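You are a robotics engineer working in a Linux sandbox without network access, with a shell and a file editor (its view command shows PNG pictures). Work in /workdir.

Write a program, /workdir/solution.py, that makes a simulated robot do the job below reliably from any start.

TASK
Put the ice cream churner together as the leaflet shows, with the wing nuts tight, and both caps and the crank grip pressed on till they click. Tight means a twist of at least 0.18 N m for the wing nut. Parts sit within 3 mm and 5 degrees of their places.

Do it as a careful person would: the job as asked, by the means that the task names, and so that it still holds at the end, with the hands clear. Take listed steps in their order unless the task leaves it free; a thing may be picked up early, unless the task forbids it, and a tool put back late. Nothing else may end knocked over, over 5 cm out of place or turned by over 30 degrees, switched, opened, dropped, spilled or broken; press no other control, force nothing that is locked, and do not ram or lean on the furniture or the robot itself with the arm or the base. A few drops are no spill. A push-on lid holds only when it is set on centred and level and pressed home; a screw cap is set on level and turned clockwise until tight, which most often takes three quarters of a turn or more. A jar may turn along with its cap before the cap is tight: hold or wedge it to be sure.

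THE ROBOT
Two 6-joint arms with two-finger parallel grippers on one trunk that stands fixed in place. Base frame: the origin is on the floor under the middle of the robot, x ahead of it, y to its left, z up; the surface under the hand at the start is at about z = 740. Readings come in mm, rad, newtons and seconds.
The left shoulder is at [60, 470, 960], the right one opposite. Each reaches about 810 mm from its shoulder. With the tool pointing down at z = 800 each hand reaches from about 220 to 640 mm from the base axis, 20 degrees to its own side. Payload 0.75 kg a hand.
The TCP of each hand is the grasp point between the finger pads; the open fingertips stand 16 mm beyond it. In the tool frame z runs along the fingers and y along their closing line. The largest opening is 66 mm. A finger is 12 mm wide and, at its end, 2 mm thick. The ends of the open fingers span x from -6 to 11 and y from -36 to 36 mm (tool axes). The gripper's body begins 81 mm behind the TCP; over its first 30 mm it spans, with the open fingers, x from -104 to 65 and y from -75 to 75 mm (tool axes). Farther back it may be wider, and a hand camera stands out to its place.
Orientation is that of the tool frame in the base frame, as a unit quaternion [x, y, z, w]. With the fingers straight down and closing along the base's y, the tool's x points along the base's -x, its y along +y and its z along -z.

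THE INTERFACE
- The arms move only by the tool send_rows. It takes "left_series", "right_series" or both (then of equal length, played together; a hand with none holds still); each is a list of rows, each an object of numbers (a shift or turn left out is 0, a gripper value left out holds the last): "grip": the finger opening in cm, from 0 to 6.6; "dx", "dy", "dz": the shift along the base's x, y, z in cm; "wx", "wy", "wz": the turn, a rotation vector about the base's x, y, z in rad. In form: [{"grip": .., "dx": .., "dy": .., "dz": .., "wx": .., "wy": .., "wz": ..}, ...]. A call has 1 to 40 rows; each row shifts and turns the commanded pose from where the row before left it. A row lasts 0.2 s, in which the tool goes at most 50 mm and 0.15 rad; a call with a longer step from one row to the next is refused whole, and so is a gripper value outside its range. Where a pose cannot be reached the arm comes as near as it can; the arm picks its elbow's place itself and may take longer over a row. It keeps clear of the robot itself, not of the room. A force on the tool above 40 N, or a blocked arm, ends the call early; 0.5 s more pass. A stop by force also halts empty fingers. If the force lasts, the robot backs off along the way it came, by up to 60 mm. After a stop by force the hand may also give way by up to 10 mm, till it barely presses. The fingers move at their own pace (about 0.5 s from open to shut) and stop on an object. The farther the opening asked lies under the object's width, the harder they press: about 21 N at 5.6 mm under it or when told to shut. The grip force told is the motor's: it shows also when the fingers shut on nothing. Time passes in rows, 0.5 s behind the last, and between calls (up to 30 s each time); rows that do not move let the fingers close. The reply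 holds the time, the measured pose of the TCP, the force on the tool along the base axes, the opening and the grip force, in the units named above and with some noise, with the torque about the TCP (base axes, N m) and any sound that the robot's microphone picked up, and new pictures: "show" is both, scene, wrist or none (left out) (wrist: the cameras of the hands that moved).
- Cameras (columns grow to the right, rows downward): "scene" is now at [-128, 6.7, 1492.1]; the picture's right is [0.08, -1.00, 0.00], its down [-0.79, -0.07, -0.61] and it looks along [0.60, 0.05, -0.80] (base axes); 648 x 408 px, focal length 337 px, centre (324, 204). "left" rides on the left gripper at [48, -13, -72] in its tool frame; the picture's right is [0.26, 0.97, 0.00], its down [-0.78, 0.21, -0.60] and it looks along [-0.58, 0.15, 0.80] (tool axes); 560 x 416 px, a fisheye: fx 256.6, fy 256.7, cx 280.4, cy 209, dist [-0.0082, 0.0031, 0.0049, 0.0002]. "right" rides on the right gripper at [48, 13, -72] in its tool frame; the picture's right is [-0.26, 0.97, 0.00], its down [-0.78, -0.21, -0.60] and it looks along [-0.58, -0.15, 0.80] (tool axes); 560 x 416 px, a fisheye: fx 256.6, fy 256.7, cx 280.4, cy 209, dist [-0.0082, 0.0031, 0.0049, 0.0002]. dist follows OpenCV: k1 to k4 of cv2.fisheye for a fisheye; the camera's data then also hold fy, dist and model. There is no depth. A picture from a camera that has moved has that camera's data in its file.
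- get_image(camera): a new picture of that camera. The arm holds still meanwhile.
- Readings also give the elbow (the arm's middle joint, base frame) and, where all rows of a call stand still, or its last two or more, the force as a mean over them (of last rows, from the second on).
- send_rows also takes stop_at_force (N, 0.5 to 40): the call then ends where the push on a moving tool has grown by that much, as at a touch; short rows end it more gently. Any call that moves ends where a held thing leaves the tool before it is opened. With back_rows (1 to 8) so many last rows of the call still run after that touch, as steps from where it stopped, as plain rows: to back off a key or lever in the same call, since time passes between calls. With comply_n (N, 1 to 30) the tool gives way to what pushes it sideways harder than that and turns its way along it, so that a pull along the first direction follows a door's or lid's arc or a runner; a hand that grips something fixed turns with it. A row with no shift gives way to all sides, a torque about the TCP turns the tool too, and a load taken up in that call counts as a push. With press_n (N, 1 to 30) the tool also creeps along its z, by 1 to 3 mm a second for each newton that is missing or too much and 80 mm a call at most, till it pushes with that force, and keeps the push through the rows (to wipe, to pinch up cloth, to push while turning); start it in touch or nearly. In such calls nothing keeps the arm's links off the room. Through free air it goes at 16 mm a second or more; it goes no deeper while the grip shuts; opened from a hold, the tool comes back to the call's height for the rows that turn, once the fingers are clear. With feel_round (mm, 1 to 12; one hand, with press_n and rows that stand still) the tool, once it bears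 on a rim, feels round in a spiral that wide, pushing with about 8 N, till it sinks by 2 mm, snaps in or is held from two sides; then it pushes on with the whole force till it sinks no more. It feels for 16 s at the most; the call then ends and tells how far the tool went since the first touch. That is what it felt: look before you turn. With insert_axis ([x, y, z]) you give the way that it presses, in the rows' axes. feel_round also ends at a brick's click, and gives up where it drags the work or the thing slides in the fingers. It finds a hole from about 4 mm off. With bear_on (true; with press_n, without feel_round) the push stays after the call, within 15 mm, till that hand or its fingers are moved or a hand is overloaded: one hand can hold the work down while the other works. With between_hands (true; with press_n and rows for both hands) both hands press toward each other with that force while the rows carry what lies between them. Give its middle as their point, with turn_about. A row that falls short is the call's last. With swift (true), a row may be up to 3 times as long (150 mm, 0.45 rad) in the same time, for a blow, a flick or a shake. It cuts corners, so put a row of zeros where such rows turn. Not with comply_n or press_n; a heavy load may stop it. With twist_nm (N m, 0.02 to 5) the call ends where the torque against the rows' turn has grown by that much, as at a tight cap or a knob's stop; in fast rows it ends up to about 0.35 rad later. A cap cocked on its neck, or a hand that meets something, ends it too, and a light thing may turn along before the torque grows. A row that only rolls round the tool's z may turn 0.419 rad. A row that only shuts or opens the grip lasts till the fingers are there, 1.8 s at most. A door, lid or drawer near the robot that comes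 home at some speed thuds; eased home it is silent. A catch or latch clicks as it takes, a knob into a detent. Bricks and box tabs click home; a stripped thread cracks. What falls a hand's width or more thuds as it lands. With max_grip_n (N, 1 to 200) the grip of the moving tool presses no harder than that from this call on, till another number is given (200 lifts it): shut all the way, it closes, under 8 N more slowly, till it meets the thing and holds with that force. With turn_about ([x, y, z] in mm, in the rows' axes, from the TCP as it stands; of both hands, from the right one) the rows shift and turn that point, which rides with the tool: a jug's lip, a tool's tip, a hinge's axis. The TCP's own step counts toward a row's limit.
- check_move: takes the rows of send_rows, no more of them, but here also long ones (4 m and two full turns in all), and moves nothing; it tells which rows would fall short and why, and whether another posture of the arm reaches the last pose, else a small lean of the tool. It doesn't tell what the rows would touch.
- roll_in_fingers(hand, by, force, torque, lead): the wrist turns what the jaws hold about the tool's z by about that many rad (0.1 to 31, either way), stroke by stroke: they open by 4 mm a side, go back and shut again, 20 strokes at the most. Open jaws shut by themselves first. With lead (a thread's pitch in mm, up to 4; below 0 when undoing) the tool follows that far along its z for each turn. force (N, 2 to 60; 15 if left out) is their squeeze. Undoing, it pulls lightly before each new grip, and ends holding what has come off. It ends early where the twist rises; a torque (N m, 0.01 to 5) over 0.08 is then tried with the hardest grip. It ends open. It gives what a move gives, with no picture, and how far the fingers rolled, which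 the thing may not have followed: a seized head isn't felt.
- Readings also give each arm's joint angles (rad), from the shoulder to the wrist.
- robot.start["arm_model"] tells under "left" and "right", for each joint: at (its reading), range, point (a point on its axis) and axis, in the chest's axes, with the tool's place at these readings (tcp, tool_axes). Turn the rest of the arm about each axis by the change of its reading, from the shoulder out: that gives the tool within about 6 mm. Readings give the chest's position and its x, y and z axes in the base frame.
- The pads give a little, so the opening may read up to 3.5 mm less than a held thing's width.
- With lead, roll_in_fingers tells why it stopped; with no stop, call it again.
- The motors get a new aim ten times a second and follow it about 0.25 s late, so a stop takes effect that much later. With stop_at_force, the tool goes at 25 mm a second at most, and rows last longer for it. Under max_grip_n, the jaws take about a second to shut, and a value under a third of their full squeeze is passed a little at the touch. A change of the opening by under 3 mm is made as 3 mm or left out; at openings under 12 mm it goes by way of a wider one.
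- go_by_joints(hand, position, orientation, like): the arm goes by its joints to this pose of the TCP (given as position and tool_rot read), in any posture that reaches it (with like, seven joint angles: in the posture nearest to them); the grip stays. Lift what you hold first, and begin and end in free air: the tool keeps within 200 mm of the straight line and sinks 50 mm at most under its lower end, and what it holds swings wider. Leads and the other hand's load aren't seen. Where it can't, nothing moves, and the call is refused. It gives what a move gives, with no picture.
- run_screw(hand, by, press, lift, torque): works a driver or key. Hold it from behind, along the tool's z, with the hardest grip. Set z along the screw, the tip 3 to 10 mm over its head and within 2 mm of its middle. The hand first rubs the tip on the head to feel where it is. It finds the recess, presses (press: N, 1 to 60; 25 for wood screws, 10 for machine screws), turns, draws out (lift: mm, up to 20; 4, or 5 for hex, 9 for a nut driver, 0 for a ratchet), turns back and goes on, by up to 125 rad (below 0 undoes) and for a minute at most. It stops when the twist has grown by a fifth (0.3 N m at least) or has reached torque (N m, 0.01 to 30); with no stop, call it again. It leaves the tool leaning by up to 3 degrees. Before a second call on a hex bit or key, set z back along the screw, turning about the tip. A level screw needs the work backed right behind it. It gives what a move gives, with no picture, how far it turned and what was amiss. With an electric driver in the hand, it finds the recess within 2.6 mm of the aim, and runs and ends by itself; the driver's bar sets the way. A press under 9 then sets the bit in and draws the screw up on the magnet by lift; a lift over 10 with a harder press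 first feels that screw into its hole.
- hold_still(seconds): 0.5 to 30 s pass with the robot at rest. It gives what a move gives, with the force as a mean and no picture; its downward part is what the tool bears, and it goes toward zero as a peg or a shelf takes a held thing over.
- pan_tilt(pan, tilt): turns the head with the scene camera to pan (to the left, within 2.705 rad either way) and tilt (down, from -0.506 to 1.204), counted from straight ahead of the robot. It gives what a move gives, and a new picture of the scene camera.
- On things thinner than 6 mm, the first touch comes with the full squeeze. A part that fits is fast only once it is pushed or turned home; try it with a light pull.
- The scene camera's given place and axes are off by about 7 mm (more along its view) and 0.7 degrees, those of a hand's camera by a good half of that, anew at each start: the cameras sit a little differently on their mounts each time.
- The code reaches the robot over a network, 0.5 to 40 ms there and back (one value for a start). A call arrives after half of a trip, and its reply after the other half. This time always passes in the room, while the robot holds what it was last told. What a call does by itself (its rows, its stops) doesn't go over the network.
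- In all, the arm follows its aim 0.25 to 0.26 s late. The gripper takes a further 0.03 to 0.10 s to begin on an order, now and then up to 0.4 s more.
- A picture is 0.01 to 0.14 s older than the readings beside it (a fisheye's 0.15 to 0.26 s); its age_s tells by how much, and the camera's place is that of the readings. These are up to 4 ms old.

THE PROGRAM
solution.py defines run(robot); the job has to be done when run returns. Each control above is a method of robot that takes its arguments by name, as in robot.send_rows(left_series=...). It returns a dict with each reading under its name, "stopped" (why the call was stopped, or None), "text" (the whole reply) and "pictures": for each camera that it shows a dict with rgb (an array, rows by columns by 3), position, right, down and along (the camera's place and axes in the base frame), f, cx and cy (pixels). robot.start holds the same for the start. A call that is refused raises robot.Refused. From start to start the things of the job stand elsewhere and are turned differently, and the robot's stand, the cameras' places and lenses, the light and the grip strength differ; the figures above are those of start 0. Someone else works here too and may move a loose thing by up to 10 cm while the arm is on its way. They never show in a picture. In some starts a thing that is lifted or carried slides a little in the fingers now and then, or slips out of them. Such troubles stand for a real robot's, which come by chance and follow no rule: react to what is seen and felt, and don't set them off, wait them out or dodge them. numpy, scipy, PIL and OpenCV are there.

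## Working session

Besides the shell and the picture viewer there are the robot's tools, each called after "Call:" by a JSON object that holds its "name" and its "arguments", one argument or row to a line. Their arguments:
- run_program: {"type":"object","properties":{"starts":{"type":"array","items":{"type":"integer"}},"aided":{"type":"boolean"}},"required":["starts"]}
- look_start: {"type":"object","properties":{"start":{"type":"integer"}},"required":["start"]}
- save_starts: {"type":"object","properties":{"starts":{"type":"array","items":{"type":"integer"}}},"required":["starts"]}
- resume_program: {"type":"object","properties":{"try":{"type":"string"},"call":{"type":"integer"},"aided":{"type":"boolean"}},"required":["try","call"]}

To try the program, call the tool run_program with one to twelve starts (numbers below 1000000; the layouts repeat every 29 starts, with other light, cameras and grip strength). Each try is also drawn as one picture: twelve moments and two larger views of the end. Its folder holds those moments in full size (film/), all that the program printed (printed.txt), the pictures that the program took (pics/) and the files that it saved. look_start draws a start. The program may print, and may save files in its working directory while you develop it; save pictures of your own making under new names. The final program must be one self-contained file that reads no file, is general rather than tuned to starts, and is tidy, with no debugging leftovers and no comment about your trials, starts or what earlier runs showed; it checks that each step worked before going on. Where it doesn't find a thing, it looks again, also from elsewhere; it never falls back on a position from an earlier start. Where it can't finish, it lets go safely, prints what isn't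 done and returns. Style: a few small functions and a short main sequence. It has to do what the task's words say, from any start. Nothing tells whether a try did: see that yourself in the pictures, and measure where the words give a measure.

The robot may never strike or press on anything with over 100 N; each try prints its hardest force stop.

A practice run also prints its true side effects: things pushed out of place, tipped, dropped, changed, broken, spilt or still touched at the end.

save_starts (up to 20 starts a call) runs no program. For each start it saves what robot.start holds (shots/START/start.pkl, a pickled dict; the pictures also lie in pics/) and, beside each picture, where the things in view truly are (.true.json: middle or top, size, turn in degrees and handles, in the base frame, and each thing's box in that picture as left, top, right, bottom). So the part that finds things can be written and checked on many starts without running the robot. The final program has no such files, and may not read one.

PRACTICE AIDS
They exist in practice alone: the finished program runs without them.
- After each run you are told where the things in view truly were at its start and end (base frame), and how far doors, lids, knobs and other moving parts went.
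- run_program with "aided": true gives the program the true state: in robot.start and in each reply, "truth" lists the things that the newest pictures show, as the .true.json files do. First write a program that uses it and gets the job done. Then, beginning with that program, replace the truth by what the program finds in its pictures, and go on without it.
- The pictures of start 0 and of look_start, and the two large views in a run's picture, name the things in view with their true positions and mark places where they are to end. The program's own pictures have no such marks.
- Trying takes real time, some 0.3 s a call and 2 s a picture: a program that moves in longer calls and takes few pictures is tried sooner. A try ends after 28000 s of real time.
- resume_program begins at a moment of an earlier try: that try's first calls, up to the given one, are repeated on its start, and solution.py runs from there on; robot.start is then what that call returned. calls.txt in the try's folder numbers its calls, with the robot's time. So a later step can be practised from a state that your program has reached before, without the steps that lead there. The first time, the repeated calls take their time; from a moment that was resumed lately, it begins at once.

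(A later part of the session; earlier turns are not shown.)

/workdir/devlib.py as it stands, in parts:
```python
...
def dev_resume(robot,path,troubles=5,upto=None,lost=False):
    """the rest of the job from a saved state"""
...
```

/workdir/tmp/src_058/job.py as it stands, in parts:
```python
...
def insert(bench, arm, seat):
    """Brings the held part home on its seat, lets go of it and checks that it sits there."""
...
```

```bash
cd /workdir; cat src/arm.py; cat > solution.py <<'E'
import sys; sys.path.insert(0,'/workdir')
from devlib import *
def run(robot): dev_resume(robot,'059_start55/m249',8,upto='pack')
E
ls runs/059_start55/*.state runs/059_start58/*.state | tr '\n' ' '; tail -30 runs/059_start55/printed.txt
```

```text
from fit import *
from hand import *


# ---------------------------------------------------------------- one arm

STICKING = np.array([4.4, 11, 8, 3.5, 1.5, 6.5]) * 1e-3
STIFFNESS = np.array([70, 250, 230, 45, 70, 30]) * 1e3
OPEN = 66.0


class Trouble(Exception):
    """A step did not go as planned, and has to be begun anew."""


class Lost(Trouble):
    """Something may no longer be where it was thought to be."""


def read_joints(reply, side):
    """The joint angles, sharpened with the finer reading of the tool's place."""
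    q = np.array(reply[side + "_joint angles"])[[0, 1, 3, 4, 5, 6]]
    q = q * np.where([1, 0, 0, 1, 0, 1], -SIDES[side], 1)
    tool = frame(reply[side + "_position"], Rotation.from_quat(reply[side + "_tool_rot"]).as_matrix())
    weights = np.repeat([20, 1700], 3)
    system = np.r_[jacobian(side, q) * weights[:, None], np.eye(6) * 1500]
    return q + np.linalg.lstsq(system, np.r_[gap(forward(side, q), tool) * weights, np.zeros(6)], rcond=None)[0]


def eased(count):
    return (1 - np.cos(np.arange(1, count + 1) * np.pi / count)) / 2


class Arm:
    """Moves one arm by its true tool pose, making up for its joints' offsets, sag and friction."""

    def __init__(self, robot, side):
        self.robot, self.side = robot, side
        self.mount, self.trim = camera_mount(side), np.zeros(6)
        self.held = self.hold = self.pressed = None
        self.correct(np.zeros(12))
        self.note(robot.start)
        self.resync()

    def correct(self, errors):
        """Takes on the offsets of the six joints and the step by which the arm's base is off."""
        self.errors, self.offsets = errors, errors[:6]
        self.base = nudged(frame(shoulder(self.side)), errors[6:]) @ frame(-shoulder(self.side))

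    def note(self, reply):
        self.reply, self.q, self.opening = reply, read_joints(reply, self.side), reply[self.side + "_opening"]
        self.stopped = reply.get("stopped") or ("out of reach" if "out of reach" in reply["text"] else None)
        if self.pressed and any(sound in reply["text"].partition("heard:")[2] for sound in ("snap", "click")):
            self.pressed.seated = self.pressed.tight = True
        if self.stopped:
            self.aim, self.synced = self.q, False
            self.held = None if "left the tool" in self.stopped else self.held

    def resync(self):
        """Makes the commanded pose a known one again."""
        self.aim, self.synced = self.q + self.sag(self.q), True
        tool = forward(self.side, self.aim)
        with suppress(self.robot.Refused):
            self.note(self.robot.go_by_joints(hand=self.side, position=list(tool[:3, 3]),
                                              orientation=list(Rotation.from_matrix(tool[:3, :3]).as_quat())))

    def pose(self, q):
        return self.base @ forward(self.side, q + self.offsets)

    def angles(self, tools):
        return backward(self.side, inv(self.base) @ tools) - self.offsets

    @property
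    def tool(self):
        return self.pose(self.q)

    def sag(self, q):
        reach = UPPER[2] * np.sin(q[1]) + UPPER[0] * np.cos(q[1])
        return self.trim - np.array([0, 10 + reach / 20, 10, 0, 3, 0]) * 1e-3

    def send(self, aims, grip=None, **options):
        rows = []
        for start, end in zip([self.aim, *aims], aims):
            pace = np.linalg.norm((jacobian(self.side, (start + end) / 2) @ (end - start)).reshape(2, 3), axis=1)
            count = int((pace / (40, 0.13 if (end - start)[:5].any() else 0.41)).max()) + 1
            poses = [forward(self.side, q) for q in np.linspace(start, end, count + 1)]
            rows += [dict(zip(("dx", "dy", "dz", "wx", "wy", "wz"), gap(a, b) * np.repeat([0.1, 1], 3)))
                     for a, b in zip(poses, poses[1:])]
        if grip is not None:
            rows[0] = {**rows[0], "grip": np.clip(grip, 0, OPEN) / 10}
        self.aim = aims[-1]
        for start in range(0, len(rows), 40):
            self.note(self.robot.send_rows(**{self.side + "_series": rows[start:start + 40]}, **options))
            if self.stopped and "torque grew" not in self.stopped:
                raise Lost(self.stopped)

    def follow(self, path, **options):
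        """Goes through the postures, leading each joint by its friction, and ends with the joints slack."""
        aims, at, way = [], self.q, np.zeros(6)
        for q in path:
            moves = abs(q - at) > 3e-3
            way, at = np.where(moves, np.sign(q - at), way), np.where(moves, q, at)
            aims.append(q + self.sag(q) + way * STICKING)
        self.send(aims + [aims[-1], path[-1] + self.sag(path[-1])], **options)

    def alight(self, tool, within=0.8, tries=4, side=Z):
        """Comes exactly to a tool pose from one side: every joint arrives moving, so that its friction is known."""
        goal = self.angles(tool)
        moves = jacobian(self.side, goal + self.offsets)[:3]
        rise = np.array([5, 0, -8, 0, 0, 6]) * 1e-3
        rise[[1, 3, 4]] = np.linalg.solve(moves[:, [1, 3, 4]], 8 * side - moves @ rise)
        lead = np.sign(rise) * STICKING
        for _ in range(tries):
            end = goal + self.sag(goal) - lead
            self.send([end + (rise + 2 * lead) * share for share in (1.3, 1.3, 0.9, 0.6, 0.35, 0.2, 0.1, 0)])
            miss = gap(self.tool, tool)
            if miss[2] < -4 and self.reply[self.side + "_wrist_force"][2] > 15:
                raise Lost("the hand is held up")
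            self.trim += np.clip(goal - self.q, -0.015, 0.015) * 0.5
            if norm(miss[:3] - 0.6 * side * (miss[:3] @ side)) < within:
                return

    def glide(self, *goals):
        """Goes by the joints from posture to posture."""
        if not self.synced:
            self.resync()
        path = []
        for start, goal in zip((self.q, *goals), goals):
            poses = [forward(self.side, q) for q in np.linspace(start, goal, 9)]
            steps = np.array([gap(a, b) for a, b in zip(poses, poses[1:])]).reshape(8, 2, 3)
            count = int((np.linalg.norm(steps, axis=2) * 8 / (24, 0.075)).max()) + 2
            path += [start + (goal - start) * share for share in eased(count)]
        self.follow(path)

    def slide(self, tool, pace=12.0, **options):
        """Goes straight to a tool pose, by about pace mm a row."""
        start = self.tool
        step = gap(start, tool)
        count = int(max(norm(step[:3]) / pace, norm(step[3:]) / 0.06)) + 1
        self.follow([self.angles(nudged(start, step * share)) for share in eased(count)], **options)

    def trail(self, tools):
        """Goes slowly through evenly spaced tool poses."""
        steps = np.array([gap(a, b) for a, b in zip(tools, tools[1:])] + [np.zeros(6)])
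        count = int((np.linalg.norm(steps.reshape(-1, 2, 3), axis=2).sum(0) / (9, 0.06)).max()) + 2
        places = eased(count) * (len(tools) - 1)
        self.follow([self.angles(nudged(tools[int(at)], steps[int(at)] * (at % 1))) for at in places])

    def press(self, tool, force, rock=0):
        """Pushes straight down at a tool pose, rocks to and fro under that load if asked, then eases off."""
        q = self.angles(tool)
        loads = np.outer((0.15, 0.3, 0.45, 0.6, 0.75, 0.9, 1, 1, 1, 1, 1, 0.7, 0.4, 0.15), -force * Z)
        sways = level(polar(rock * np.tile((0.5, 1, 1), 8), np.repeat(np.arange(8) * 2.75, 3)), -force)
        loads = np.insert(loads, 9, sways[:None if rock else 0], 0)
        self.send(list(q + self.sag(q) + loads @ jacobian(self.side, q + self.offsets)[:3] / STIFFNESS))

    def roll(self, angle, pivot, pace=0.125, **options):
        """Turns the last joint, while the first and the fifth keep a point of the upright tool in its place."""
        aims = self.aim + np.outer(np.linspace(0, angle, int(abs(angle) / pace) + 2), np.eye(6)[5])
        drift = np.array([apply(forward(self.side, q), pivot)[:2] for q in aims])
        aims[:, [0, 4]] -= (drift - drift[0]) @ np.linalg.inv(jacobian(self.side, self.aim)[:2, [0, 4]]).T
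        self.send(list(aims[1:]), **options)

    def grip(self, opening, force=200):
        self.send([self.aim] * 2, grip=opening, max_grip_n=force)

    def look(self):
        self.send([self.aim], show="wrist")
        view = View(self.reply["pictures"][self.side], self.tool @ self.mount)
        mask_fingers(view, self.mount, self.opening)
        view.arm, view.q, view.tool = self, self.q, self.tool
        return view

    def over(self, heading, radius, height, tilt=0.0, roll=0.0, aside=0.0):
        """The posture that holds the tool so far out from the shoulder; headings count away from the middle."""
        s = SIDES[self.side]
        at = (*(shoulder(self.side)[:2] + polar(radius, heading * s)), height)
        return self.angles(tool_pose(at, (heading + aside) * s, tilt, roll * s))

    def home(self):
        return self.over(0.3, 260, 1080)
runs/059_start55/m109.state runs/059_start55/m144.state runs/059_start55/m174.state runs/059_start55/m196.state runs/059_start55/m249.state runs/059_start55/m268.state runs/059_start55/m305.state runs/059_start55/m342.state runs/059_start55/m379.state runs/059_start55/m39.state runs/059_start55/m416.state runs/059_start55/m453.state runs/059_start55/m490.state runs/059_start55/m527.state runs/059_start55/m564.state runs/059_start55/m59.state runs/059_start55/m601.state runs/059_start55/m638.state runs/059_start55/m675.state runs/059_start55/m73.state runs/059_start58/m104.state runs/059_start58/m118.state runs/059_start58/m132.state runs/059_start58/m164.state runs/059_start58/m203.state runs/059_start58/m224.state runs/059_start58/m261.state runs/059_start58/m283.state runs/059_start58/m341.state runs/059_start58/m356.state runs/059_start58/m371.state runs/059_start58/m39.state runs/059_start58/m425.state runs/059_start58/m438.state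 runs/059_start58/m441.state runs/059_start58/m466.state runs/059_start58/m503.state runs/059_start58/m540.state runs/059_start58/m577.state runs/059_start58/m614.state runs/059_start58/m62.state runs/059_start58/m651.state runs/059_start58/m688.state stock [('large gear', 0.69), ('lid', 0.55), ('bridge', 0.75), ('can', 0.56), ('dasher', 0.55), ('rest', 0.71), ('grip', 0.68), ('white cap', 0.66), ('black cap', 0.63), ('nut', 0.57), ('pack', 0.47), ('small gear', 0.64), ('nut', 0.49)]
STATE 564 real 1697 s cpu 229 s rss 391
carry 564 pack left inf [339.55  88.8  756.04]
raising inf (np.int64(0), np.int64(0)) left
shove inf (np.int64(0), np.int64(0)) left
Trying again: there is no way to take the pack. @ 564
  churner 0.52 [ 0.2   0.27  0.32  0.02 -0.    0.02] 1
stock [('large gear', 0.68), ('lid', 0.55), ('bridge', 0.64), ('can', 0.49), ('dasher', 0.53), ('rest', 0.65), ('grip', 0.64), ('white cap', 0.6), ('black cap', 0.66), ('nut', 0.69), ('pack', 0.54), ('small gear', 0.62), ('nut', 0.58)]
STATE 601 real 1809 s cpu 243 s rss 391
carry 601 pack left inf [340.36  89.14 756.07]
raising inf (np.int64(0), np.int64(0)) left
shove inf (np.int64(0), np.int64(0)) left
Trying again: there is no way to take the pack. @ 601
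  churner 0.53 [ 0.08 -0.51  0.33 -0.01  0.01 -0.09] 1
stock [('large gear', 0.66), ('lid', 0.55), ('bridge', 0.65), ('can', 0.55), ('dasher', 0.55), ('rest', 0.71), ('grip', 0.64), ('white cap', 0.62), ('black cap', 0.65), ('nut', 0.62), ('pack', 0.45), ('small gear', 0.61), ('nut', 0.56)]
  found pack 0.49 [340.62  89.07 755.77] 1.57
STATE 638 real 1941 s cpu 270 s rss 391
carry 638 pack left inf [340.62  89.07 755.77]
raising inf (np.int64(0), np.int64(0)) left
shove inf (np.int64(0), np.int64(0)) left
Trying again: there is no way to take the pack. @ 638
  churner 0.55 [-0.2   0.05 -0.05  0.01  0.03  0.1 ] 1
stock [('large gear', 0.7), ('lid', 0.58), ('bridge', 0.73), ('can', 0.53), ('dasher', 0.52), ('rest', 0.7), ('grip', 0.66), ('white cap', 0.66), ('black cap', 0.6), ('nut', 0.55), ('small gear', 0.61), ('nut', 0.44), ('pack', 0.58)]
  found nut 0.44 [449.47 263.24 746.44] 1.67
STATE 675 real 2070 s cpu 298 s rss 391
carry 675 pack left inf [339.56  89.04 755.76]
raising inf (np.int64(0), np.int64(0)) left
shove inf (np.int64(0), np.int64(0)) left
Trying again: there is no way to take the pack. @ 675
GAVE UP (dev limit)
```

Call:
{"name": "resume_program", "arguments": {
  "try": "059_start55",
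  "call": 249
}}

```text
start 55: the program ran to its end; ended at 1220 s after 240 calls; force stops 0; side effects: none; picture: runs/064_start55/film.png
truly, at the start (base frame, mm): churn tub middle [504.0, -17.0, 823.0], turned 25.0 degrees; cold pack middle [680.0, 408.0, 789.0], turned 166.0 degrees; cold pack middle [543.0, 498.0, 789.0], turned 155.0 degrees; cold pack middle [534.0, 235.0, 789.0], turned -165.0 degrees; cold pack middle [318.0, 227.0, 789.0], turned -118.0 degrees; churn can middle [380.0, 513.0, 797.0], turned 138.0 degrees; churn dasher middle [583.0, 357.0, 826.0], turned -68.0 degrees; churn lid middle [382.0, 361.0, 753.0], turned 170.0 degrees; churn bridge middle [609.0, -321.0, 759.0], turned -102.0 degrees; small gear middle [274.0, -152.0, 750.0], turned 167.0 degrees; large gear middle [406.0, -252.0, 754.0], turned -67.0 degrees; wing nut middle [367.0, -422.0, 746.0], turned 44.0 degrees; wing nut middle [428.0, 146.0, 746.0], turned 174.0 degrees; white shaft cap middle [281.0, -83.0, 748.0], turned -55.0 degrees; black axle cap middle [382.0, -342.0, 748.0], turned -10.0 degrees; wooden crank grip middle [279.0, -260.0, 749.0], turned -30.0 degrees
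truly, at the end (base frame, mm): churn tub middle [316.0, -35.0, 823.0], turned -27.0 degrees; cold pack middle [333.0, -83.0, 801.0], turned -72.0 degrees; cold pack middle [300.0, 14.0, 801.0], turned 108.0 degrees; cold pack middle [364.0, -19.0, 801.0], turned 18.0 degrees; cold pack middle [266.0, -50.0, 801.0], turned -163.0 degrees; churn can middle [380.0, 513.0, 797.0], turned 138.0 degrees; churn dasher middle [583.0, 357.0, 826.0], turned -68.0 degrees; churn lid middle [382.0, 361.0, 753.0], turned 170.0 degrees; churn bridge middle [609.0, -321.0, 759.0], turned -102.0 degrees; small gear middle [263.0, -202.0, 750.0], turned 167.0 degrees; large gear middle [406.0, -252.0, 754.0], turned -67.0 degrees; wing nut middle [367.0, -422.0, 746.0], turned 44.0 degrees; wing nut middle [427.0, 146.0, 746.0], turned 174.0 degrees; white shaft cap middle [478.0, -531.0, 748.0], turned 38.0 degrees; black axle cap middle [382.0, -342.0, 748.0], turned -10.0 degrees; wooden crank grip middle [279.0, -260.0, 749.0], turned -30.0 degrees
STATE 402 real 346 s cpu 46 s rss 343
carry 402 pack left inf [360.21 106.03 755.46]
raising inf (np.int64(0), np.int64(0)) left
dragging 1.82 (np.int64(56), np.int64(0)) left
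  see 405 pack 0.73 [ 0.02 -0.59 -0.51 -0.48 -1.22  0.  ]
  dragged 409 [  2.97 -11.4   -0.72  -1.66  -1.66  -0.45] [0.8, -3.2, 10.7]
  see 413 pack 0.62 [ 0.04  5.01 -0.2  -4.87 -4.45  2.71]
STATE 413 real 380 s cpu 48 s rss 343
carry 413 pack left inf [366.89 189.68 754.65]
raising 0.83 (np.int64(3), np.int64(1)) left
  see 416 pack 0.61 [ 0.35  2.85 -0.43 -0.46 -0.35 -0.07]
  stub 424 8.9 [ 0.81 -1.22 -1.6 ] 33.2
  raised 425 8.9 [-0.35  2.01  1.42  0.57 -0.53 -0.7 ]
  see 432 pack 0.17 [ 3.6   0.84 -0.06  0.01 -0.   -1.8 ]
  see 432 pack 0.62 [15.06 17.9  -1.46 -0.13  0.09 -0.96]
STATE 432 real 409 s cpu 49 s rss 343
carry 432 pack left 5.84 [350.23 179.39 788.17]
  see 435 pack 0.72 [ 0.64  0.14  0.57 -0.02 -0.03  0.63]
  shut 21.4 21 [-0.07 -0.28  0.23] 32.8
  hold 443 0.64 [ 0.3  -0.78  0.67  0.05 -0.46  0.06] 21.4
  hold 445 0.65 [-0.06 -0.18 -0.02 -0.12  0.03  0.03] 21.4
  see 452 pack 0.65 [ 0.12  0.18 -0.21  0.02  0.19 -0.22]
STATE 452 real 447 s cpu 52 s rss 343
carry 452 pack right 1.46 [317.61 156.02 789.12]
  see 457 pack 0.52 [ 0.16  0.78  0.21  0.01 -0.05  0.11]
  shut 22.3 21 [ 0.58  0.24 -0.52] 33.3
  hold 464 0.61 [ 1.   -4.78  2.76 -0.26  1.12  4.44] 22.3
  hold 467 0.58 [ 7.87  1.02 -1.54  0.45 -3.98 -2.1 ] 21.8
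  hold 469 0.63 [ 0.09  0.06  0.    0.   -0.03  0.01] 21.8
  hold 471 0.6 [ 0.12 -0.04 -0.02 -0.    0.01 -0.12] 21.8
  churner 0.57 [ 1.04 -0.15 -0.25  0.02  0.02  0.53] 1
  see 471 tub 0.61 [ 0.59  0.62  0.26  0.09 -0.   -0.41]
  hold 475 0.59 [-0.32 -0.05 -0.06 -0.05  0.22 -0.13] 21.8
  over 82 [-0.56 -0.62 80.48 -0.13  0.55 -0.36]
  sink 69.0 [ 0.73 -1.41 69.28 -0.14  0.28 -0.46] [-1.3, -2.4, -2.2]
  sink 61.0 [-0.39  1.41 61.82  0.26  0.14 -0.23] [-0.7, -0.6, -2.1]
  sink 48.0 [-1.08  1.76 49.21  0.16  0.23  0.12] [-1.3, -0.1, -1.2]
  sink 29.61 [ 0.61  3.16 30.45  0.41  0.15 -0.11] [2.6, 4.7, -2.5]
  sink 10.0 [ 0.4   1.81 11.46  0.17  0.1  -0.1 ] [-0.8, -0.3, -1.7]
  sink 1.0 [ 0.25  1.34  1.66  0.11  0.1  -0.09] [0.2, 1.4, -1.7]
  sink -0.5 [ 1.07  0.45  1.21  0.01 -0.1  -0.08] [-0.2, -2.0, -1.2]
  hold 483 0.45 [-0.69 -0.18  0.3  -0.05  0.18 -0.09] 21.8
  home [ 0.11  0.43  1.51  0.04  0.17 -0.25]
  churner 0.52 [ 0.32  0.33 -0.03 -0.01  0.01  0.02] 1
  see 487 pack 0.59 [ 1.46 -0.11  0.54 -0.01 -0.03 -0.25]
STATE 487 real 516 s cpu 54 s rss 343
```

```bash
cd /workdir; cat > solution.py <<'E'
import sys; sys.path.insert(0,'/workdir')
from devlib import *
def run(robot): dev_resume(robot,'059_start58/m341',8,upto='pack')
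E
grep -n "STATE 283" -A45 runs/059_start58/printed.txt | cut -c1-200
```

```text
119:STATE 283 real 875 s cpu 139 s rss 426
120-carry 283 pack right 1.12 [430.05  88.8  789.59]
121-  see 288 pack 0.52 [ 0.31  0.31 -0.11 -0.01 -0.06 -0.38]
122-  shut 21.6 21 [1.14 1.59 2.69] 33.5
123-  hold 299 0.53 [ 0.32  0.51  0.98  0.57  0.43 -0.4 ] 21.6
124-Trying again: stopped in row 15 (right hand): the held thing left the tool; the commanded pose is now the measured one. @ 300
125-  churner 0.52 [-0.28  0.92  0.21 -0.01 -0.01  0.34] 1
126-stock [('pack', 0.11), ('large gear', 0.52), ('lid', 0.54), ('bridge', 0.69), ('can', 0.41), ('small gear', 0.63), ('rest', 0.73), ('grip', 0.67), ('white cap', 0.59), ('black cap', 0.63), ('nut',
127-  found pack 0.54 [548.46 132.51 756.32] 1.56
128-STATE 341 real 1024 s cpu 159 s rss 426
129-carry 341 pack left inf [548.46 132.51 756.32]
130-raising 2.74 (np.int64(0), np.int64(70)) left
131-  see 344 pack 0.76 [ 0.82  0.41 -0.01 -0.31 -0.08 -0.59]
132-  stub 353 0.0 [ 0.46  1.16 -1.77] 25.5
133-Trying again: the fingers missed the pack's stub. @ 353
134-STATE 356 real 1058 s cpu 160 s rss 426
135-carry 356 pack left inf [549.39 132.72 756.28]
136-raising 2.75 (np.int64(0), np.int64(70)) left
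137-  see 359 pack 0.8 [-6.69 -2.72  0.03 -0.13  0.01 -0.61]
138-  stub 368 0.0 [ 0.65  0.01 -3.76] 25.5
139-Trying again: the fingers missed the pack's stub. @ 368
140-STATE 371 real 1077 s cpu 160 s rss 426
141-carry 371 pack left inf [542.9  129.63 756.26]
142-raising 2.75 (np.int64(0), np.int64(70)) left
143-  see 374 pack 0.81 [-5.49 -3.79 -0.43 -0.49 -0.17 -2.8 ]
144-  stub 380 8.7 [-2.27  0.04 -2.91] 32.9
145-  raised 381 8.7 [ 1.91 -4.    7.64 -0.26 -0.37 -0.01]
146-  see 388 pack 0.17 [-0.82  3.17  0.51 -0.01 -0.03  8.04]
147-  see 388 pack 0.18 [ 26.99 -11.5    0.52   0.01  -0.03 -10.05]
148-Trying again: the pack did not stand up. @ 388
149-  churner 0.49 [-0.13  0.16  0.35  0.01 -0.    0.05] 1
150-stock [('large gear', 0.52), ('lid', 0.55), ('bridge', 0.71), ('can', 0.48), ('small gear', 0.6), ('rest', 0.7), ('grip', 0.6), ('white cap', 0.59), ('black cap', 0.59), ('nut', 0.43), ('dasher', 
151-  found pack 0.51 [525.6  131.01 756.32] 1.58
152-  found nut 0.44 [ 476.87 -475.61  746.19] 1.69
153-STATE 425 real 1237 s cpu 205 s rss 426
154-carry 425 pack left inf [525.6  131.01 756.32]
155-raising 2.81 (np.int64(0), np.int64(70)) left
156-  see 428 pack 0.79 [ 2.47 -2.02 -1.6  -2.65 -0.75 -0.41]
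157-  stub 435 0.0 [-0.85  0.59 -2.82] 25.3
158-Trying again: the fingers missed the pack's stub. @ 435
159-STATE 438 real 1277 s cpu 206 s rss 426
160-carry 438 pack left inf [527.49 130.98 754.87]
161-raising 2.88 (np.int64(0), np.int64(70)) left
162-  see 441 pack 0.83 [-11.73  10.47  -0.03  -0.11  -0.03 -11.96]
163-Trying again: the pack lies otherwise than thought. @ 441
164-STATE 441 real 1282 s cpu 207 s rss 426
```

Call:
{"name": "resume_program", "arguments": {
  "try": "059_start58",
  "call": 341
}}

```text
start 58: the program ran to its end; ended at 1375 s after 193 calls; force stops 0; side effects: none; picture: runs/065_start58/film.png
truly, at the start (base frame, mm): churn tub middle [432.0, 101.0, 823.0], turned -90.0 degrees; cold pack middle [655.0, 193.0, 789.0], turned 162.0 degrees; cold pack middle [770.0, 472.0, 789.0], turned -169.0 degrees; cold pack middle [491.0, 572.0, 789.0], turned -153.0 degrees; cold pack middle [588.0, 169.0, 789.0], turned 170.0 degrees; churn can middle [502.0, 346.0, 797.0], turned -82.0 degrees; churn dasher middle [350.0, 462.0, 826.0], turned 91.0 degrees; churn lid middle [366.0, 297.0, 753.0], turned 64.0 degrees; churn bridge middle [554.0, -147.0, 759.0], turned 25.0 degrees; small gear middle [396.0, -352.0, 750.0], turned -146.0 degrees; large gear middle [589.0, 26.0, 754.0], turned -114.0 degrees; wing nut middle [320.0, -70.0, 746.0], turned 26.0 degrees; wing nut middle [382.0, -83.0, 746.0], turned 90.0 degrees; white shaft cap middle [269.0, -311.0, 748.0], turned 175.0 degrees; black axle cap middle [537.0, -74.0, 748.0], turned -143.0 degrees; wooden crank grip middle [429.0, -286.0, 749.0], turned 154.0 degrees
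truly, at the end (base frame, mm): churn tub middle [321.0, -33.0, 823.0], turned -31.0 degrees; cold pack middle [269.0, -45.0, 801.0], turned -167.0 degrees; cold pack middle [332.0, -84.0, 801.0], turned -77.0 degrees; cold pack middle [308.0, 16.0, 801.0], turned 104.0 degrees; cold pack middle [371.0, -23.0, 801.0], turned 12.0 degrees; churn can middle [502.0, 346.0, 797.0], turned -82.0 degrees; churn dasher middle [350.0, 462.0, 826.0], turned 91.0 degrees; churn lid middle [366.0, 297.0, 753.0], turned 64.0 degrees; churn bridge middle [554.0, -147.0, 759.0], turned 25.0 degrees; small gear middle [396.0, -352.0, 750.0], turned -146.0 degrees; large gear middle [589.0, 26.0, 754.0], turned -114.0 degrees; wing nut middle [481.0, -470.0, 746.0], turned 101.0 degrees; wing nut middle [328.0, -168.0, 746.0], turned 70.0 degrees; white shaft cap middle [269.0, -311.0, 748.0], turned 175.0 degrees; black axle cap middle [537.0, -74.0, 748.0], turned -143.0 degrees; wooden crank grip middle [429.0, -286.0, 749.0], turned 154.0 degrees
4.4, 14.4]
  see 458 pack 0.68 [10.41 -2.78  0.02  0.09  0.07  3.9 ]
STATE 458 real 294 s cpu 47 s rss 354
carry 458 pack left inf [439.01 133.27 754.44]
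raising 0.96 (np.int64(4), np.int64(1)) left
  see 461 pack 0.55 [-2.31 -1.31  0.91 -0.21 -0.06  0.2 ]
Trying again: the pack lies otherwise than thought. @ 461
STATE 461 real 299 s cpu 48 s rss 354
carry 461 pack left inf [434.02 130.49 755.31]
raising inf (np.int64(0), np.int64(0)) left
dragging 1.26 (np.int64(14), np.int64(24)) left
  see 465 pack 0.71 [ 1.8   2.46 -0.95  0.04  0.04 -0.13]
  dragged 469 [  1.91 -13.15   0.96  -1.6   -1.68  -1.28] [0.1, -3.5, 9.0]
  see 473 pack 0.61 [  4.15 -11.07   0.24  -3.05  -1.6   -6.15]
STATE 473 real 327 s cpu 51 s rss 354
carry 473 pack left inf [439.18 162.77 754.39]
raising 0.97 (np.int64(5), np.int64(1)) left
  see 476 pack 0.5 [4.06 0.53 0.62 0.32 0.11 0.13]
  stub 484 9.0 [ 0.18  0.32 -2.01] 32.7
  raised 485 9.0 [-0.63  3.11  2.23 -0.27 -0.49 -0.92]
  see 492 pack 0.16 [ 5.54  1.69  0.06  0.   -0.02 -3.14]
  see 492 pack 0.65 [25.54  5.51 -1.2  -0.08  0.18 -5.22]
STATE 492 real 359 s cpu 52 s rss 354
carry 492 pack left 4.08 [410.22 198.79 788.47]
  see 496 pack 0.6 [ 1.12 -1.8   1.63 -0.07 -0.13  0.68]
  shut 21.6 21 [ 0.18 -0.17 -0.67] 33.3
  hold 503 0.66 [-0.34  1.64  1.61 -0.57 -0.7   2.18] 21.6
  hold 506 0.58 [ 1.82  0.12 -0.56  0.   -0.58  0.06] 21.6
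  hold 508 0.6 [-0.18 -0.08  0.06 -0.04  0.04 -0.05] 21.6
  churner 0.52 [ 0.54  1.16  0.29  0.02 -0.01  0.01] 1
  see 508 tub 0.53 [-0.25 -0.06  1.26 -0.01 -0.01  0.03]
  hold 514 0.67 [-0.06  0.27 -0.29  0.21 -0.84  0.09] 21.6
  over 82 [-2.41  2.31 79.78  0.36 -0.48  0.02]
  hold 519 0.66 [ 0.39  0.01 -0.05  0.02 -0.08 -0.1 ] 21.6
  over 82 [ 0.3   0.01 82.1  -0.11 -0.26 -0.15]
  sink 69.0 [-0.85  0.79 70.87  0.22  0.01  0.04] [-0.6, 4.1, -2.2]
  sink 61.0 [-0.73  0.44 63.73  0.04 -0.05 -0.01] [-1.9, 13.3, -3.0]
  sink 48.0 [ 0.23 -0.23 47.92  0.23 -0.23 -0.18] [1.8, -7.3, -1.5]
  sink 28.96 [-0.93  0.67 29.95  0.28 -0.02 -0.13] [-3.1, 11.1, -1.7]
  sink 10.0 [-0.05 -0.06 10.88  0.42 -0.15 -0.11] [-2.7, 11.5, -2.7]
  sink 1.0 [-0.57 -1.22  1.48  0.13 -0.03 -0.18] [2.1, -8.9, -2.6]
  sink -0.5 [-0.05 -1.5   0.68  0.03 -0.16 -0.27] [1.1, -3.3, -1.5]
  hold 527 0.61 [-0.36  0.13  0.09 -0.01 -0.07  0.15] 21.6
  home [-0.41 -1.37  0.77  0.02 -0.23 -0.12]
  churner 0.43 [-0.48 -1.06  0.25  0.02 -0.02  0.26] 2
  see 531 pack 0.54 [ 0.65 -0.38  0.9   0.01 -0.04 -0.16]
STATE 531 real 441 s cpu 54 s rss 354
```

```bash
cd /workdir; cut -c1-200 runs/065_start58/printed.txt | head -70
```

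```text
STATE 341 real 0 s cpu 1 s rss 93
carry 341 pack left inf [548.46 132.51 756.32]
raising inf (np.int64(0), np.int64(0)) left
dragging 1.56 (np.int64(25), np.int64(82)) left
  see 344 pack 0.83 [ 2.01 -3.27 -2.06 -2.48 -1.06 -0.17]
  dragged 348 [16.59  0.89  7.75 -1.58 -2.38  0.7 ] [0.2, 3.6, 9.7]
  see 352 pack 0.84 [  7.53  -1.65   0.5    0.05   0.14 -12.22]
STATE 352 real 22 s cpu 3 s rss 188
carry 352 pack left inf [525.82 122.08 754.69]
raising 1.42 (np.int64(0), np.int64(6)) left
  see 355 pack 0.75 [-1.92  2.38  0.58  0.85  0.79 -0.66]
  stub 364 8.7 [ 1.22 -0.09 -0.34] 33.4
  raised 365 8.7 [ 0.23 -3.62  5.02 -1.65 -0.59  1.12]
  see 372 pack 0.22 [ 0.4   6.24  0.28 -0.   -0.02  4.51]
  see 372 pack 0.2 [ 13.9  -24.93   0.08   0.01   0.   -28.4 ]
Trying again: the pack did not stand up. @ 372
  churner 0.5 [ 0.11  0.18  0.22  0.01  0.01 -0.06] 1
stock [('large gear', 0.51), ('lid', 0.53), ('bridge', 0.71), ('can', 0.49), ('small gear', 0.6), ('rest', 0.69), ('grip', 0.55), ('white cap', 0.54), ('black cap', 0.6), ('nut', 0.46), ('dasher', 0.4
  found pack 0.56 [445.1   55.59 756.21] 1.56
  found nut 0.46 [ 476.27 -475.26  746.23] 1.69
STATE 409 real 171 s cpu 39 s rss 354
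carry 409 pack left inf [445.1   55.59 756.21]
raising inf (np.int64(0), np.int64(0)) left
dragging 1.78 (np.int64(56), np.int64(24)) left
  see 412 pack 0.69 [-1.65  2.9  -1.59 -1.51 -1.15  0.08]
  dragged 416 [  5.62 -18.67   3.14  -2.29  -1.99  -0.11] [2.2, -5.5, 12.0]
  see 420 pack 0.59 [  6.49  -7.87   0.62  -3.27  -0.78 -10.76]
STATE 420 real 214 s cpu 41 s rss 354
carry 420 pack left inf [450.12 141.26 755.04]
raising 1.18 (np.int64(5), np.int64(3)) left
  see 423 pack 0.5 [ 3.28 -0.92  0.07  0.46  0.06  0.1 ]
  stub 432 0.0 [-0.41  3.02 -2.73] 25.8
Trying again: the fingers missed the pack's stub. @ 432
STATE 435 real 237 s cpu 42 s rss 354
carry 435 pack left inf [453.35 140.67 755.12]
raising 1.22 (np.int64(5), np.int64(3)) left
  see 438 pack 0.51 [ 12.52 -14.64   0.73   6.18   0.19  -2.63]
Trying again: the pack lies otherwise than thought. @ 438
STATE 438 real 241 s cpu 42 s rss 354
carry 438 pack left inf [468.66 133.8  755.9 ]
raising inf (np.int64(0), np.int64(0)) left
dragging 1.23 (np.int64(25), np.int64(48)) left
  see 442 pack 0.67 [ 0.62 -0.42 -1.4   0.03 -0.02 -0.25]
Trying again: the pack lies otherwise than thought. @ 442
STATE 442 real 254 s cpu 44 s rss 354
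carry 442 pack left inf [466.31 133.21 754.54]
raising 1.35 (np.int64(8), np.int64(3)) left
  see 446 pack 0.51 [ 0.03  0.52  0.92  0.2  -0.13  0.06]
Trying again: the pack lies otherwise than thought. @ 446
STATE 446 real 265 s cpu 45 s rss 354
carry 446 pack left inf [469.46 133.84 755.35]
raising inf (np.int64(0), np.int64(0)) left
dragging 1.24 (np.int64(25), np.int64(48)) left
  see 450 pack 0.64 [-0.56 -0.57 -0.9  -0.18  0.01 -0.09]
  dragged 454 [15.27 -1.15  7.63 -1.79 -2.37  0.16] [1.0, 4.4, 14.4]
  see 458 pack 0.68 [10.41 -2.78  0.02  0.09  0.07  3.9 ]
STATE 458 real 294 s cpu 47 s rss 354
carry 458 pack left inf [439.01 133.27 754.44]
raising 0.96 (np.int64(4), np.int64(1)) left
  see 461 pack 0.55 [-2.31 -1.31  0.91 -0.21 -0.06  0.2 ]
Trying again: the pack lies otherwise than thought. @ 461
STATE 461 real 299 s cpu 48 s rss 354
carry 461 pack left inf [434.02 130.49 755.31]
raising inf (np.int64(0), np.int64(0)) left
dragging 1.26 (np.int64(14), np.int64(24)) left
  see 465 pack 0.71 [ 1.8   2.46 -0.95  0.04  0.04 -0.13]
  dragged 469 [  1.91 -13.15   0.96  -1.6   -1.68  -1.28] [0.1, -3.5, 9.0]
  see 473 pack 0.61 [  4.15 -11.07   0.24  -3.05  -1.6   -6.15]
STATE 473 real 327 s cpu 51 s rss 354
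carry 473 pack left inf [439.18 162.77 754.39]
```

```bash
cd /workdir; cat v.py; cat src/things.py
```

```text
# v.py RUN KINDS CALLS... : overlay of the believed poses on logged views
from devlib import *
from calib import draw,sheet
from job import *
V=views(sys.argv[1]); kinds=sys.argv[2].split(',')
if len(sys.argv)<4: print([(n,v.held) for n,v in V.items()]); sys.exit()
ims=[]
for n in sys.argv[3:]:
    v=V[int(n)]; items=[]
    T=[(k,p) for k,p in v.things if k==kinds[0]]
    k,p=min(T,key=lambda t:norm(t[1][:3,3]-v.tool[:3,3]))
    if v.held==k: p=v.tool@inv(v.hold)
    items=[(SHAPES[k],p)]
    A=v.pixels(apply(p,SHAPES[k].points)); c=(A.min(0)+A.max(0))/2; r=(A.max(0)-A.min(0)).max()/2+int(os.environ.get('PAD',25)); size=int(os.environ.get('SIZE',520))
    items+=[(SHAPES[k],v.tool@inv(v.hold) if v.held==k else p) for k,p in v.things if k in kinds[1:]]
    s=size/(2*r); lo=c-r
    im=cv2.warpAffine(v.rgb[...,::-1].copy(),np.array([[s,0,-lo[0]*s],[0,s,-lo[1]*s]]),(size,size),flags=cv2.INTER_CUBIC)
    if not os.environ.get('RAW'):
      for (S,p),col in zip(items,[(255,0,255),(0,255,255),(0,255,0),(255,255,0),(0,0,255)]*5):
        for q in v.pixels(apply(p,S.points[visible_edges(v,S,p,[o for o in items if o[1] is not p],3000)])): cv2.circle(im,tuple(np.round((q-lo)*s*16).astype(int)),12,col,-1,cv2.LINE_AA,4)
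    cv2.putText(im,n,(4,14),0,0.5,(0,255,255),1); ims.append(im)
sheet(ims,cols=min(3,len(ims)))
from fit import *
from parts import *


# ---------------------------------------------------------------- finding the parts

STANDING, LYING, ON_ITS_HUB = np.eye(4), turned(X, np.pi / 2), turned(X, 1.69)
Kind = namedtuple("Kind", "count tint period starts stances")
KINDS = {  # the turn after which a kind looks the same, the turns to try, and how it may lie, as laid out first
    "tub": Kind(1, "wood", np.pi, 8, [STANDING]),
    "pack": Kind(4, "blue", 2 * np.pi, 6, [STANDING, turned(Y, np.pi / 2), turned(Y, -np.pi / 2)]),
    "large gear": Kind(1, "brass", 2 * np.pi, 1, [STANDING]), "lid": Kind(1, "white", 0, 1, [STANDING]),
    "bridge": Kind(1, "red", 2 * np.pi, 4, [STANDING]), "can": Kind(1, "dark", 0, 1, [STANDING, LYING]),
    "dasher": Kind(1, "white", np.pi / 2, 3, [STANDING, LYING @ turned(Z, np.pi / 4)]),
    "small gear": Kind(1, "brass", np.pi / 2, 1, [STANDING]), "rest": Kind(1, "wood", np.pi, 4, [STANDING]),
    "grip": Kind(1, "wood", 0, 1, [LYING, STANDING]), "white cap": Kind(1, "white", 0, 1, [STANDING, LYING]),
    "black cap": Kind(1, "dark", 0, 1, [STANDING, LYING]),
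    "nut": Kind(2, "steel", np.pi, 4, [ON_ITS_HUB, STANDING])}
CLICKING = ("grip", "black cap", "white cap")
ALIKE = {"large gear": quarters(32), "small gear": quarters(12)[:3], "pack": [STANDING, frame(Z * 96, X * np.pi)],
         **{kind: [STANDING, frame(2 * SHAPES[kind].middle, X * np.pi)] for kind in CLICKING}}
CELL = 4.0
GROUND = lattice((100, -800), (1000, 900), CELL)


class Thing:
    seated = tight = False
    score = votes = 0

    def __init__(self, kind, pose):
        self.kind, self.shape, self.pose = kind, SHAPES[kind], pose

    @property
    def middle(self):
        return apply(self.pose, self.shape.middle)

    @property
    def radius(self):
        return self.shape.points[:, 0].max()

    @property
    def length(self):
        return self.shape.points[:, 2].max()

    @property
    def movable(self):
        return not self.seated and self.kind not in ("tub", "rest")

    @property
    def done(self):
        return self.tight if self.kind in ("nut", *CLICKING) else self.seated

    @property
    def least(self):
        """The share of its edges that pictures have to show for it to count as there."""
        return {"tub": 0.28, "can": 0.28, "dasher": 0.34, "bridge": 0.32}.get(self.kind, 0.37)

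    def freedom(self, shift, swing):
        """The spread of its pose as it lies on the table, on something else or in its seat."""
        perched = self.kind == "bridge" or apply(self.pose, self.shape.points)[:, 2].min() > TABLE + 6
        loose, lying = 0.5 * (perched and not self.seated), lean_of(self.pose) > 0.7
        spins = bool(KINDS[self.kind].period or lying)
        spread = np.diag([shift, shift, shift * loose, swing * loose, swing * loose, swing * spins])
        if self.kind == "bridge" and self.seated:
            spread[3:, 3] = 0.06 * self.pose[:3, 0]
        if lying and KINDS[self.kind].period:
            spread[3:, 3] = 0.1 * self.pose[:3, 2]
        return about(self.middle - self.pose[:3, 3]) @ spread[:, spread.any(0)]

    def square_up(self):
        """Takes a nut on its side to lie with level wings, as it will between the fingers."""
        if self.kind == "nut" and lean_of(self.pose) > 0.7:
            lying = upright(0, 0, np.arctan2(self.pose[0, 2], -self.pose[1, 2]), TABLE + 7.35) @ ON_ITS_HUB
            self.pose = frame((self.middle - apply(lying, self.shape.middle)) * (1, 1, 0)) @ lying


def edge_votes(view, thing, pose, others):
    """How much a view speaks for a pose, by the edges of the thing's last solid."""
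    trace = Trace(view, Shape(thing.shape.solids[-1], spacing=0.5), pose, [(thing.shape, pose), *others], 2000)
    return (trace.misfits(1.2)[1] - 0.2) @ trace.lengths if len(trace.index) else 0


def hole_votes(view, thing, pose, others):
    """How much a view speaks for a pose of the grip or a cap, by the dark hole that only its foot has."""
    eye, rings = view.pose[:3, 3], np.r_[circle(0.12, 4), circle(0.28, 8), circle(0.6, 12)] * thing.radius
    top = apply(inv(pose), eye)[2] > 0
    points = apply(pose, level(rings, thing.length * top))
    facing, shown = unit(eye - points[0]) @ pose[:3, 2] * (2 * top - 1), sample(view.clear, view.pixels(points)) > 0
    for shape, place in others:
        shown &= ~shape.blocks(apply(inv(place), points), apply(inv(place), eye))
    if facing < 0.3 or not shown[:12].all() or shown.sum() < 16:
        return 0
    tones = sample(view.tone, view.pixels(points)).mean(1)
    darkness = 1 - np.sort(tones[:12])[2] / np.median(tones[12:][shown[12:]])
    return min(darkness - 0.1, 0.14) * (1 - 2 * top) * facing * (500 / norm(eye - points[0])) ** 2


def orient(views, thing, others=()):
    """Chooses among the poses in which a thing looks nearly alike, by all the views of it so far."""
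    if thing.kind not in ALIKE or thing.kind == "pack" and lean_of(thing.pose) < 0.7:
        return
    poses = thing.pose @ ALIKE[thing.kind]
    votes = thing.votes + np.zeros(len(poses))
    for (i, pose), view in product(enumerate(poses), views):
        if thing.kind in CLICKING:
            pose = Fit(view, thing.shape, pose, (1, 1, 0.5, 0, 0, 0), others, wide=False).pose
            votes[i] += 60 * hole_votes(view, thing, pose, others)
        votes[i] += edge_votes(view, thing, pose, others)
    thing.pose, thing.votes = poses[votes.argmax()], np.roll(votes, -votes.argmax())


def solids(things, but=None):
    return [(t.shape, t.pose) for t in things if t is not but]


def on_plan(plan, points):
    """What a plan of the ground holds at these points."""
    return sample(plan, (points[..., 1::-1] - GROUND[0, 0, ::-1]) / CELL)


class Table:
    """A plan of the table: where it is bare, and where it is open, that is clear of the leaflet."""

    def __init__(self, views):
        seen = np.sort([sample(v.colour("table") * v.clear, v.pixels(level(GROUND, TABLE))) for v in views], 0)
        self.bare = seen[-1 - len(views) // 8:].mean(0)
        bare = cv2.morphologyEx(np.uint8(self.bare > 0.4), cv2.MORPH_OPEN, np.ones((5, 5)))
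        outline = max(cv2.findContours(bare, cv2.RETR_EXTERNAL, cv2.CHAIN_APPROX_SIMPLE)[0], key=cv2.contourArea)
        self.top = cv2.fillConvexPoly(bare * 0, cv2.convexHull(outline), 1)
        hidden = (1 - bare) * (GROUND[..., 0] > 560) * np.maximum.accumulate(self.top)
        self.leaflet = cv2.morphologyEx(hidden, cv2.MORPH_OPEN, np.ones((10, 85)), borderValue=0)
        self.leaflet = np.maximum.accumulate(cv2.dilate(self.leaflet, np.ones((5, 25))) * hidden)
        self.open = self.vacant = cv2.erode(self.top * (1 - self.leaflet), np.ones((3, 3)))

    def avoid(self, point):
        """Keeps whatever covers the table near a point from being taken as room to set things down."""
        covered = cv2.morphologyEx(np.uint8(self.bare < 0.4), cv2.MORPH_OPEN, np.ones((2, 2)))
        self.vacant = self.vacant * (1 - covered * (np.linalg.norm(GROUND - point[:2], axis=2) < 125))


def unexplained(view, table, things):
    """Which pixels show neither the room nor the robot nor one of these things."""
    free = view.clear * on_plan(table.open, view.on_level(lattice((0, 0), view.clear.shape, 1)[..., ::-1], TABLE))
    for thing in things:
        for solid in thing.shape.solids:
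            pixels = view.pixels(apply(thing.pose, solid.ends[:, 0]))
            if abs(pixels).max() < 1500:
                cv2.fillConvexPoly(free, cv2.convexHull(np.int32(pixels)), 0)
    return np.float32(cv2.erode(free, np.ones((3, 3))))


def guesses(views, table, kind, known, stance, shaded):
    """Poses on the table in which a thing of that kind would cover its colour, the best first."""
    shape, rng = SHAPES[kind], np.random.default_rng(0)
    body = shape.filling[:60] if kind != "can" else level(np.r_[circle(38, 12), circle(15, 4)], 114)
    height = TABLE - apply(stance, shape.points)[:, 2].min() + 12 * (kind == "bridge")
    lying = frame((*-apply(stance, body).mean(0)[:2], height)) @ stance
    body, outline = apply(lying, body), apply(lying, shape.points)
    ring = outline[(outline[:, :2] @ circle(1, 12).T).argmax(0)] + level(circle(7, 12), 0)
    masks = [unexplained(view, table, known) for view in views]
    layers = [np.dstack([view.colour(KINDS[kind].tint, shaded) * mask, mask]) for view, mask in zip(views, masks)]

    def paint(points):
        like, seen = sum(sample(layer, view.pixels(points)) for view, layer in zip(views, layers)).T
        return (like / (seen + 0.3 * np.sqrt(len(views)))).T

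    def merit(places):
        turns, shifts = Rotation.from_rotvec(places[:, 2:] * -Z).as_matrix(), level(places[:, None, :2], 0)
        return paint(body @ turns + shifts).mean(1) * (0.1 + on_plan(table.bare, ring @ turns + shifts).mean(1))

    size = np.linalg.norm(body[:, :2], axis=1).mean()
    heat = cv2.GaussianBlur(paint(level(GROUND, body[:, 2].mean())), (0, 0), size / CELL / 2) * table.open
    peaks = np.argwhere((heat == cv2.dilate(heat, np.ones((int(size / 3) + 5,) * 2))) & (heat > 0.04))
    found = []
    for cell in peaks[np.argsort(-heat[tuple(peaks.T)])][:8]:
        places = np.c_[GROUND[tuple(cell)] + rng.normal(0, 2 + size / 4, (300, 2)), rng.uniform(0, 7, 300)]
        places = np.repeat(places[np.argsort(-merit(places))[:10]], 20, 0) + rng.normal(0, (2, 2, 0.1), (200, 3))
        merits = merit(places)
        found.append((merits.max(), upright(*places[merits.argmax()], 0) @ lying))
    return sorted(found, key=lambda guess: -guess[0])


def best_views(views, thing, count):
    """The views that show most of the thing."""
    points = apply(thing.pose, thing.shape.filling[:30])
    shown = [sample(v.clear, v.pixels(points)).mean() ** 2 / norm(v.pose[:3, 3] - thing.middle) for v in views]
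    return [views[i] for i in np.argsort(shown)[::-1][:count]]


def settle(views, thing, others, shift, swing, all_round=False):
    """Fits a thing to the views, if asked from several turns about its middle, and tells how well it fits."""
    views, fits, kind = best_views(views, thing, 4), [], KINDS[thing.kind]
    period, starts = (2 * np.pi, 2 * kind.starts) if lean_of(thing.pose) > 0.7 else (kind.period, kind.starts)
    for angle in np.arange(starts if all_round else 1) * period / starts:
        start = Thing(thing.kind, frame(thing.middle, Z * angle) @ frame(-thing.middle) @ thing.pose)
        fits.append(Fit(views, thing.shape, start.pose, start.freedom(shift, swing), solids(others, thing)))
    best = max(fits, key=lambda fit: fit.score)
    unhidden = sum(len(Trace(view, thing.shape, best.pose).index) for view in views)
    thing.pose, thing.score = best.pose, best.score * min(1, best.seen / (0.6 * unhidden + 1))
    return thing.score


def find(views, table, kind, known, stances, shaded=False):
    """One more thing of a kind, or None if the views show none."""
    found = []
    for stance in stances:
        options, tried = guesses(views, table, kind, known, stance, shaded), []
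        for merit, pose in options:
            if merit > 0.4 * options[0][0] and not any(thing.score > 0.52 for _, thing in tried):
                thing = Thing(kind, pose)
                score = settle(views, thing, known, 8, 0.25, all_round=True)
                tried.append((merit * score ** 3 * (1.4 if stance is stances[0] else 1), thing))
        found += tried
    thing = max(found, key=lambda pair: pair[0], default=(0, None))[1]
    return thing if thing and thing.score > thing.least + 0.03 else None
```

```bash
cd /workdir; cat src/parts.py; PAD=60 python3 v.py 065_start58 pack 355 372 423 438 442 446 450 461 476 492
```

```text
from shapes import *


# ---------------------------------------------------------------- the parts (mm, each standing as it is fitted)

POST, POST_TOP, TUB_FLOOR = 90.0, 150.0, 11.7
AXLE, CRANK = np.array([0, -55.4]), np.array([29.0, 0])


def pin(radius, low, high, at=(0, 0), taper=4.0):
    return spun((0, low), (radius, low), (radius, high - taper), (0.45 * radius, high), (0, high), at=at)


def teeth(count, tip, root, phase=0.0):
    flank = [(root, 2.1), ((root + tip) / 2, 1.8), (tip, 0.8)]
    corners = [(r, -w) for r, w in flank] + flank[::-1]
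    return [polar(r, phase + 2 * np.pi * k / count + w / r) for k in range(count) for r, w in corners]


def square(half):
    return [(half, half), (-half, half), (-half, -half), (half, -half)]


def quarters(count=4):
    return [turned(Z, 2 * np.pi * k / count) for k in range(count)]


ARC = np.radians(np.linspace(-39.5, 39.5, 13))
WING = [(6.9, 2.6), (13, 6), (17, 16.2), (14.9, 20), (9.8, 19), (5.8, 11.8)]
SHAPES = {
    "tub": Shape(
        spun((0, 0), (78, 0), (78, 13), (78.6, 13), (78.6, 23), (78, 23), (78, 64.5), (78.6, 64.5), (78.6, 74.5),
             (78, 74.5), (78, 89.5), (69.7, 89.5), (69.7, TUB_FLOOR), (0, TUB_FLOOR)),
        spun((43, TUB_FLOOR), (45, TUB_FLOOR), (45, 18), (43, 18)),
        *[box(51, 69.7, -1.8, 1.8, TUB_FLOOR, 68.5, turn) for turn in quarters()],
        *[box(78, 100, -11, 11, 49, 85.5, turn) for turn in quarters(2)],
        *[rod(7, 85.5, POST_TOP, (x, 0)) for x in (POST, -POST)],
        *[pin(2.9, POST_TOP, 166, (x, 0), 2.5) for x in (POST, -POST)], spacing=2.5),
    "pack": Shape(Solid(np.r_[polar(67, ARC), polar(46, ARC[::-1])], (0, 96)), rod(5, 96, 99, (56.4, 0)), spacing=2),
    "can": Shape(spun((0, 0), (42, 0), (42, 115), (41, 115), (41, 1.5), (0, 1.5)), spacing=2),
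    "dasher": Shape(
        rod(5, 0, 141), Solid(square(3), (141, 159)), pin(2.4, 159, 172, taper=2.3),
        *[box(29.5, 38, -1.5, 1.5, 0, 88.2, turn) for turn in quarters()],
        *[box(5, 29.5, -1.5, 1.5, low, high, turn) for turn in quarters()
          for low, high in ((0, 6.7), (39.7, 48), (81.3, 88.2))]),
    "lid": Shape(spun((5.4, 0), (40, 0), (40, 6), (44, 6), (44, 10), (12.7, 10), (12.7, 26), (5.4, 26))),
    "bridge": Shape(
        Solid([(-103, 17), (-103, -17), (-15, -17), (-15, -69.5), (15, -69.5), (15, -17), (103, -17), (103, 17)],
              (0, 8)),
        rod(8, 8, 9, AXLE), pin(4, 9, 38, AXLE), mark(circle(5.4), 8),
        *[mark(circle(3.4, at=(x, 0)), 8) for x in (POST, -POST)], spacing=1.2),
    "large gear": Shape(Solid(teeth(32, 42, 36.9, np.pi / 32), (0, 8)), rod(10.5, 8, 20), mark(circle(4.2), 20),
                        pin(2.9, 8, 28, CRANK), spacing=1.2),
    "small gear": Shape(Solid(teeth(12, 17, 12), (0, 8)), rod(9.5, 8, 20), mark(square(3.2), 20), spacing=0.8),
    "nut": Shape(spun((3.2, 0), (7.4, 0), (6.1, 11.2), (3.2, 11.2)),
                 *[Solid(WING, (-1.6, 1.6), turn @ turned(X, np.pi / 2)) for turn in quarters(2)], spacing=0.7),
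    "grip": Shape(spun((3, 0), (9.5, 0), (9.5, 43), (7.5, 45), (0, 45), (0, 20), (3, 20)), spacing=1),
    "black cap": Shape(rod(8.8, 0, 16, tip=2), spacing=0.8),
    "white cap": Shape(rod(7.5, 0, 16, tip=2), spacing=0.8),
    "rest": Shape(*[box(48.7, 61, -30, 30, 0, 12.5, turn) for turn in quarters(2)], box(-49, 49, -8.4, 8.4, 0, 3)),
}
```

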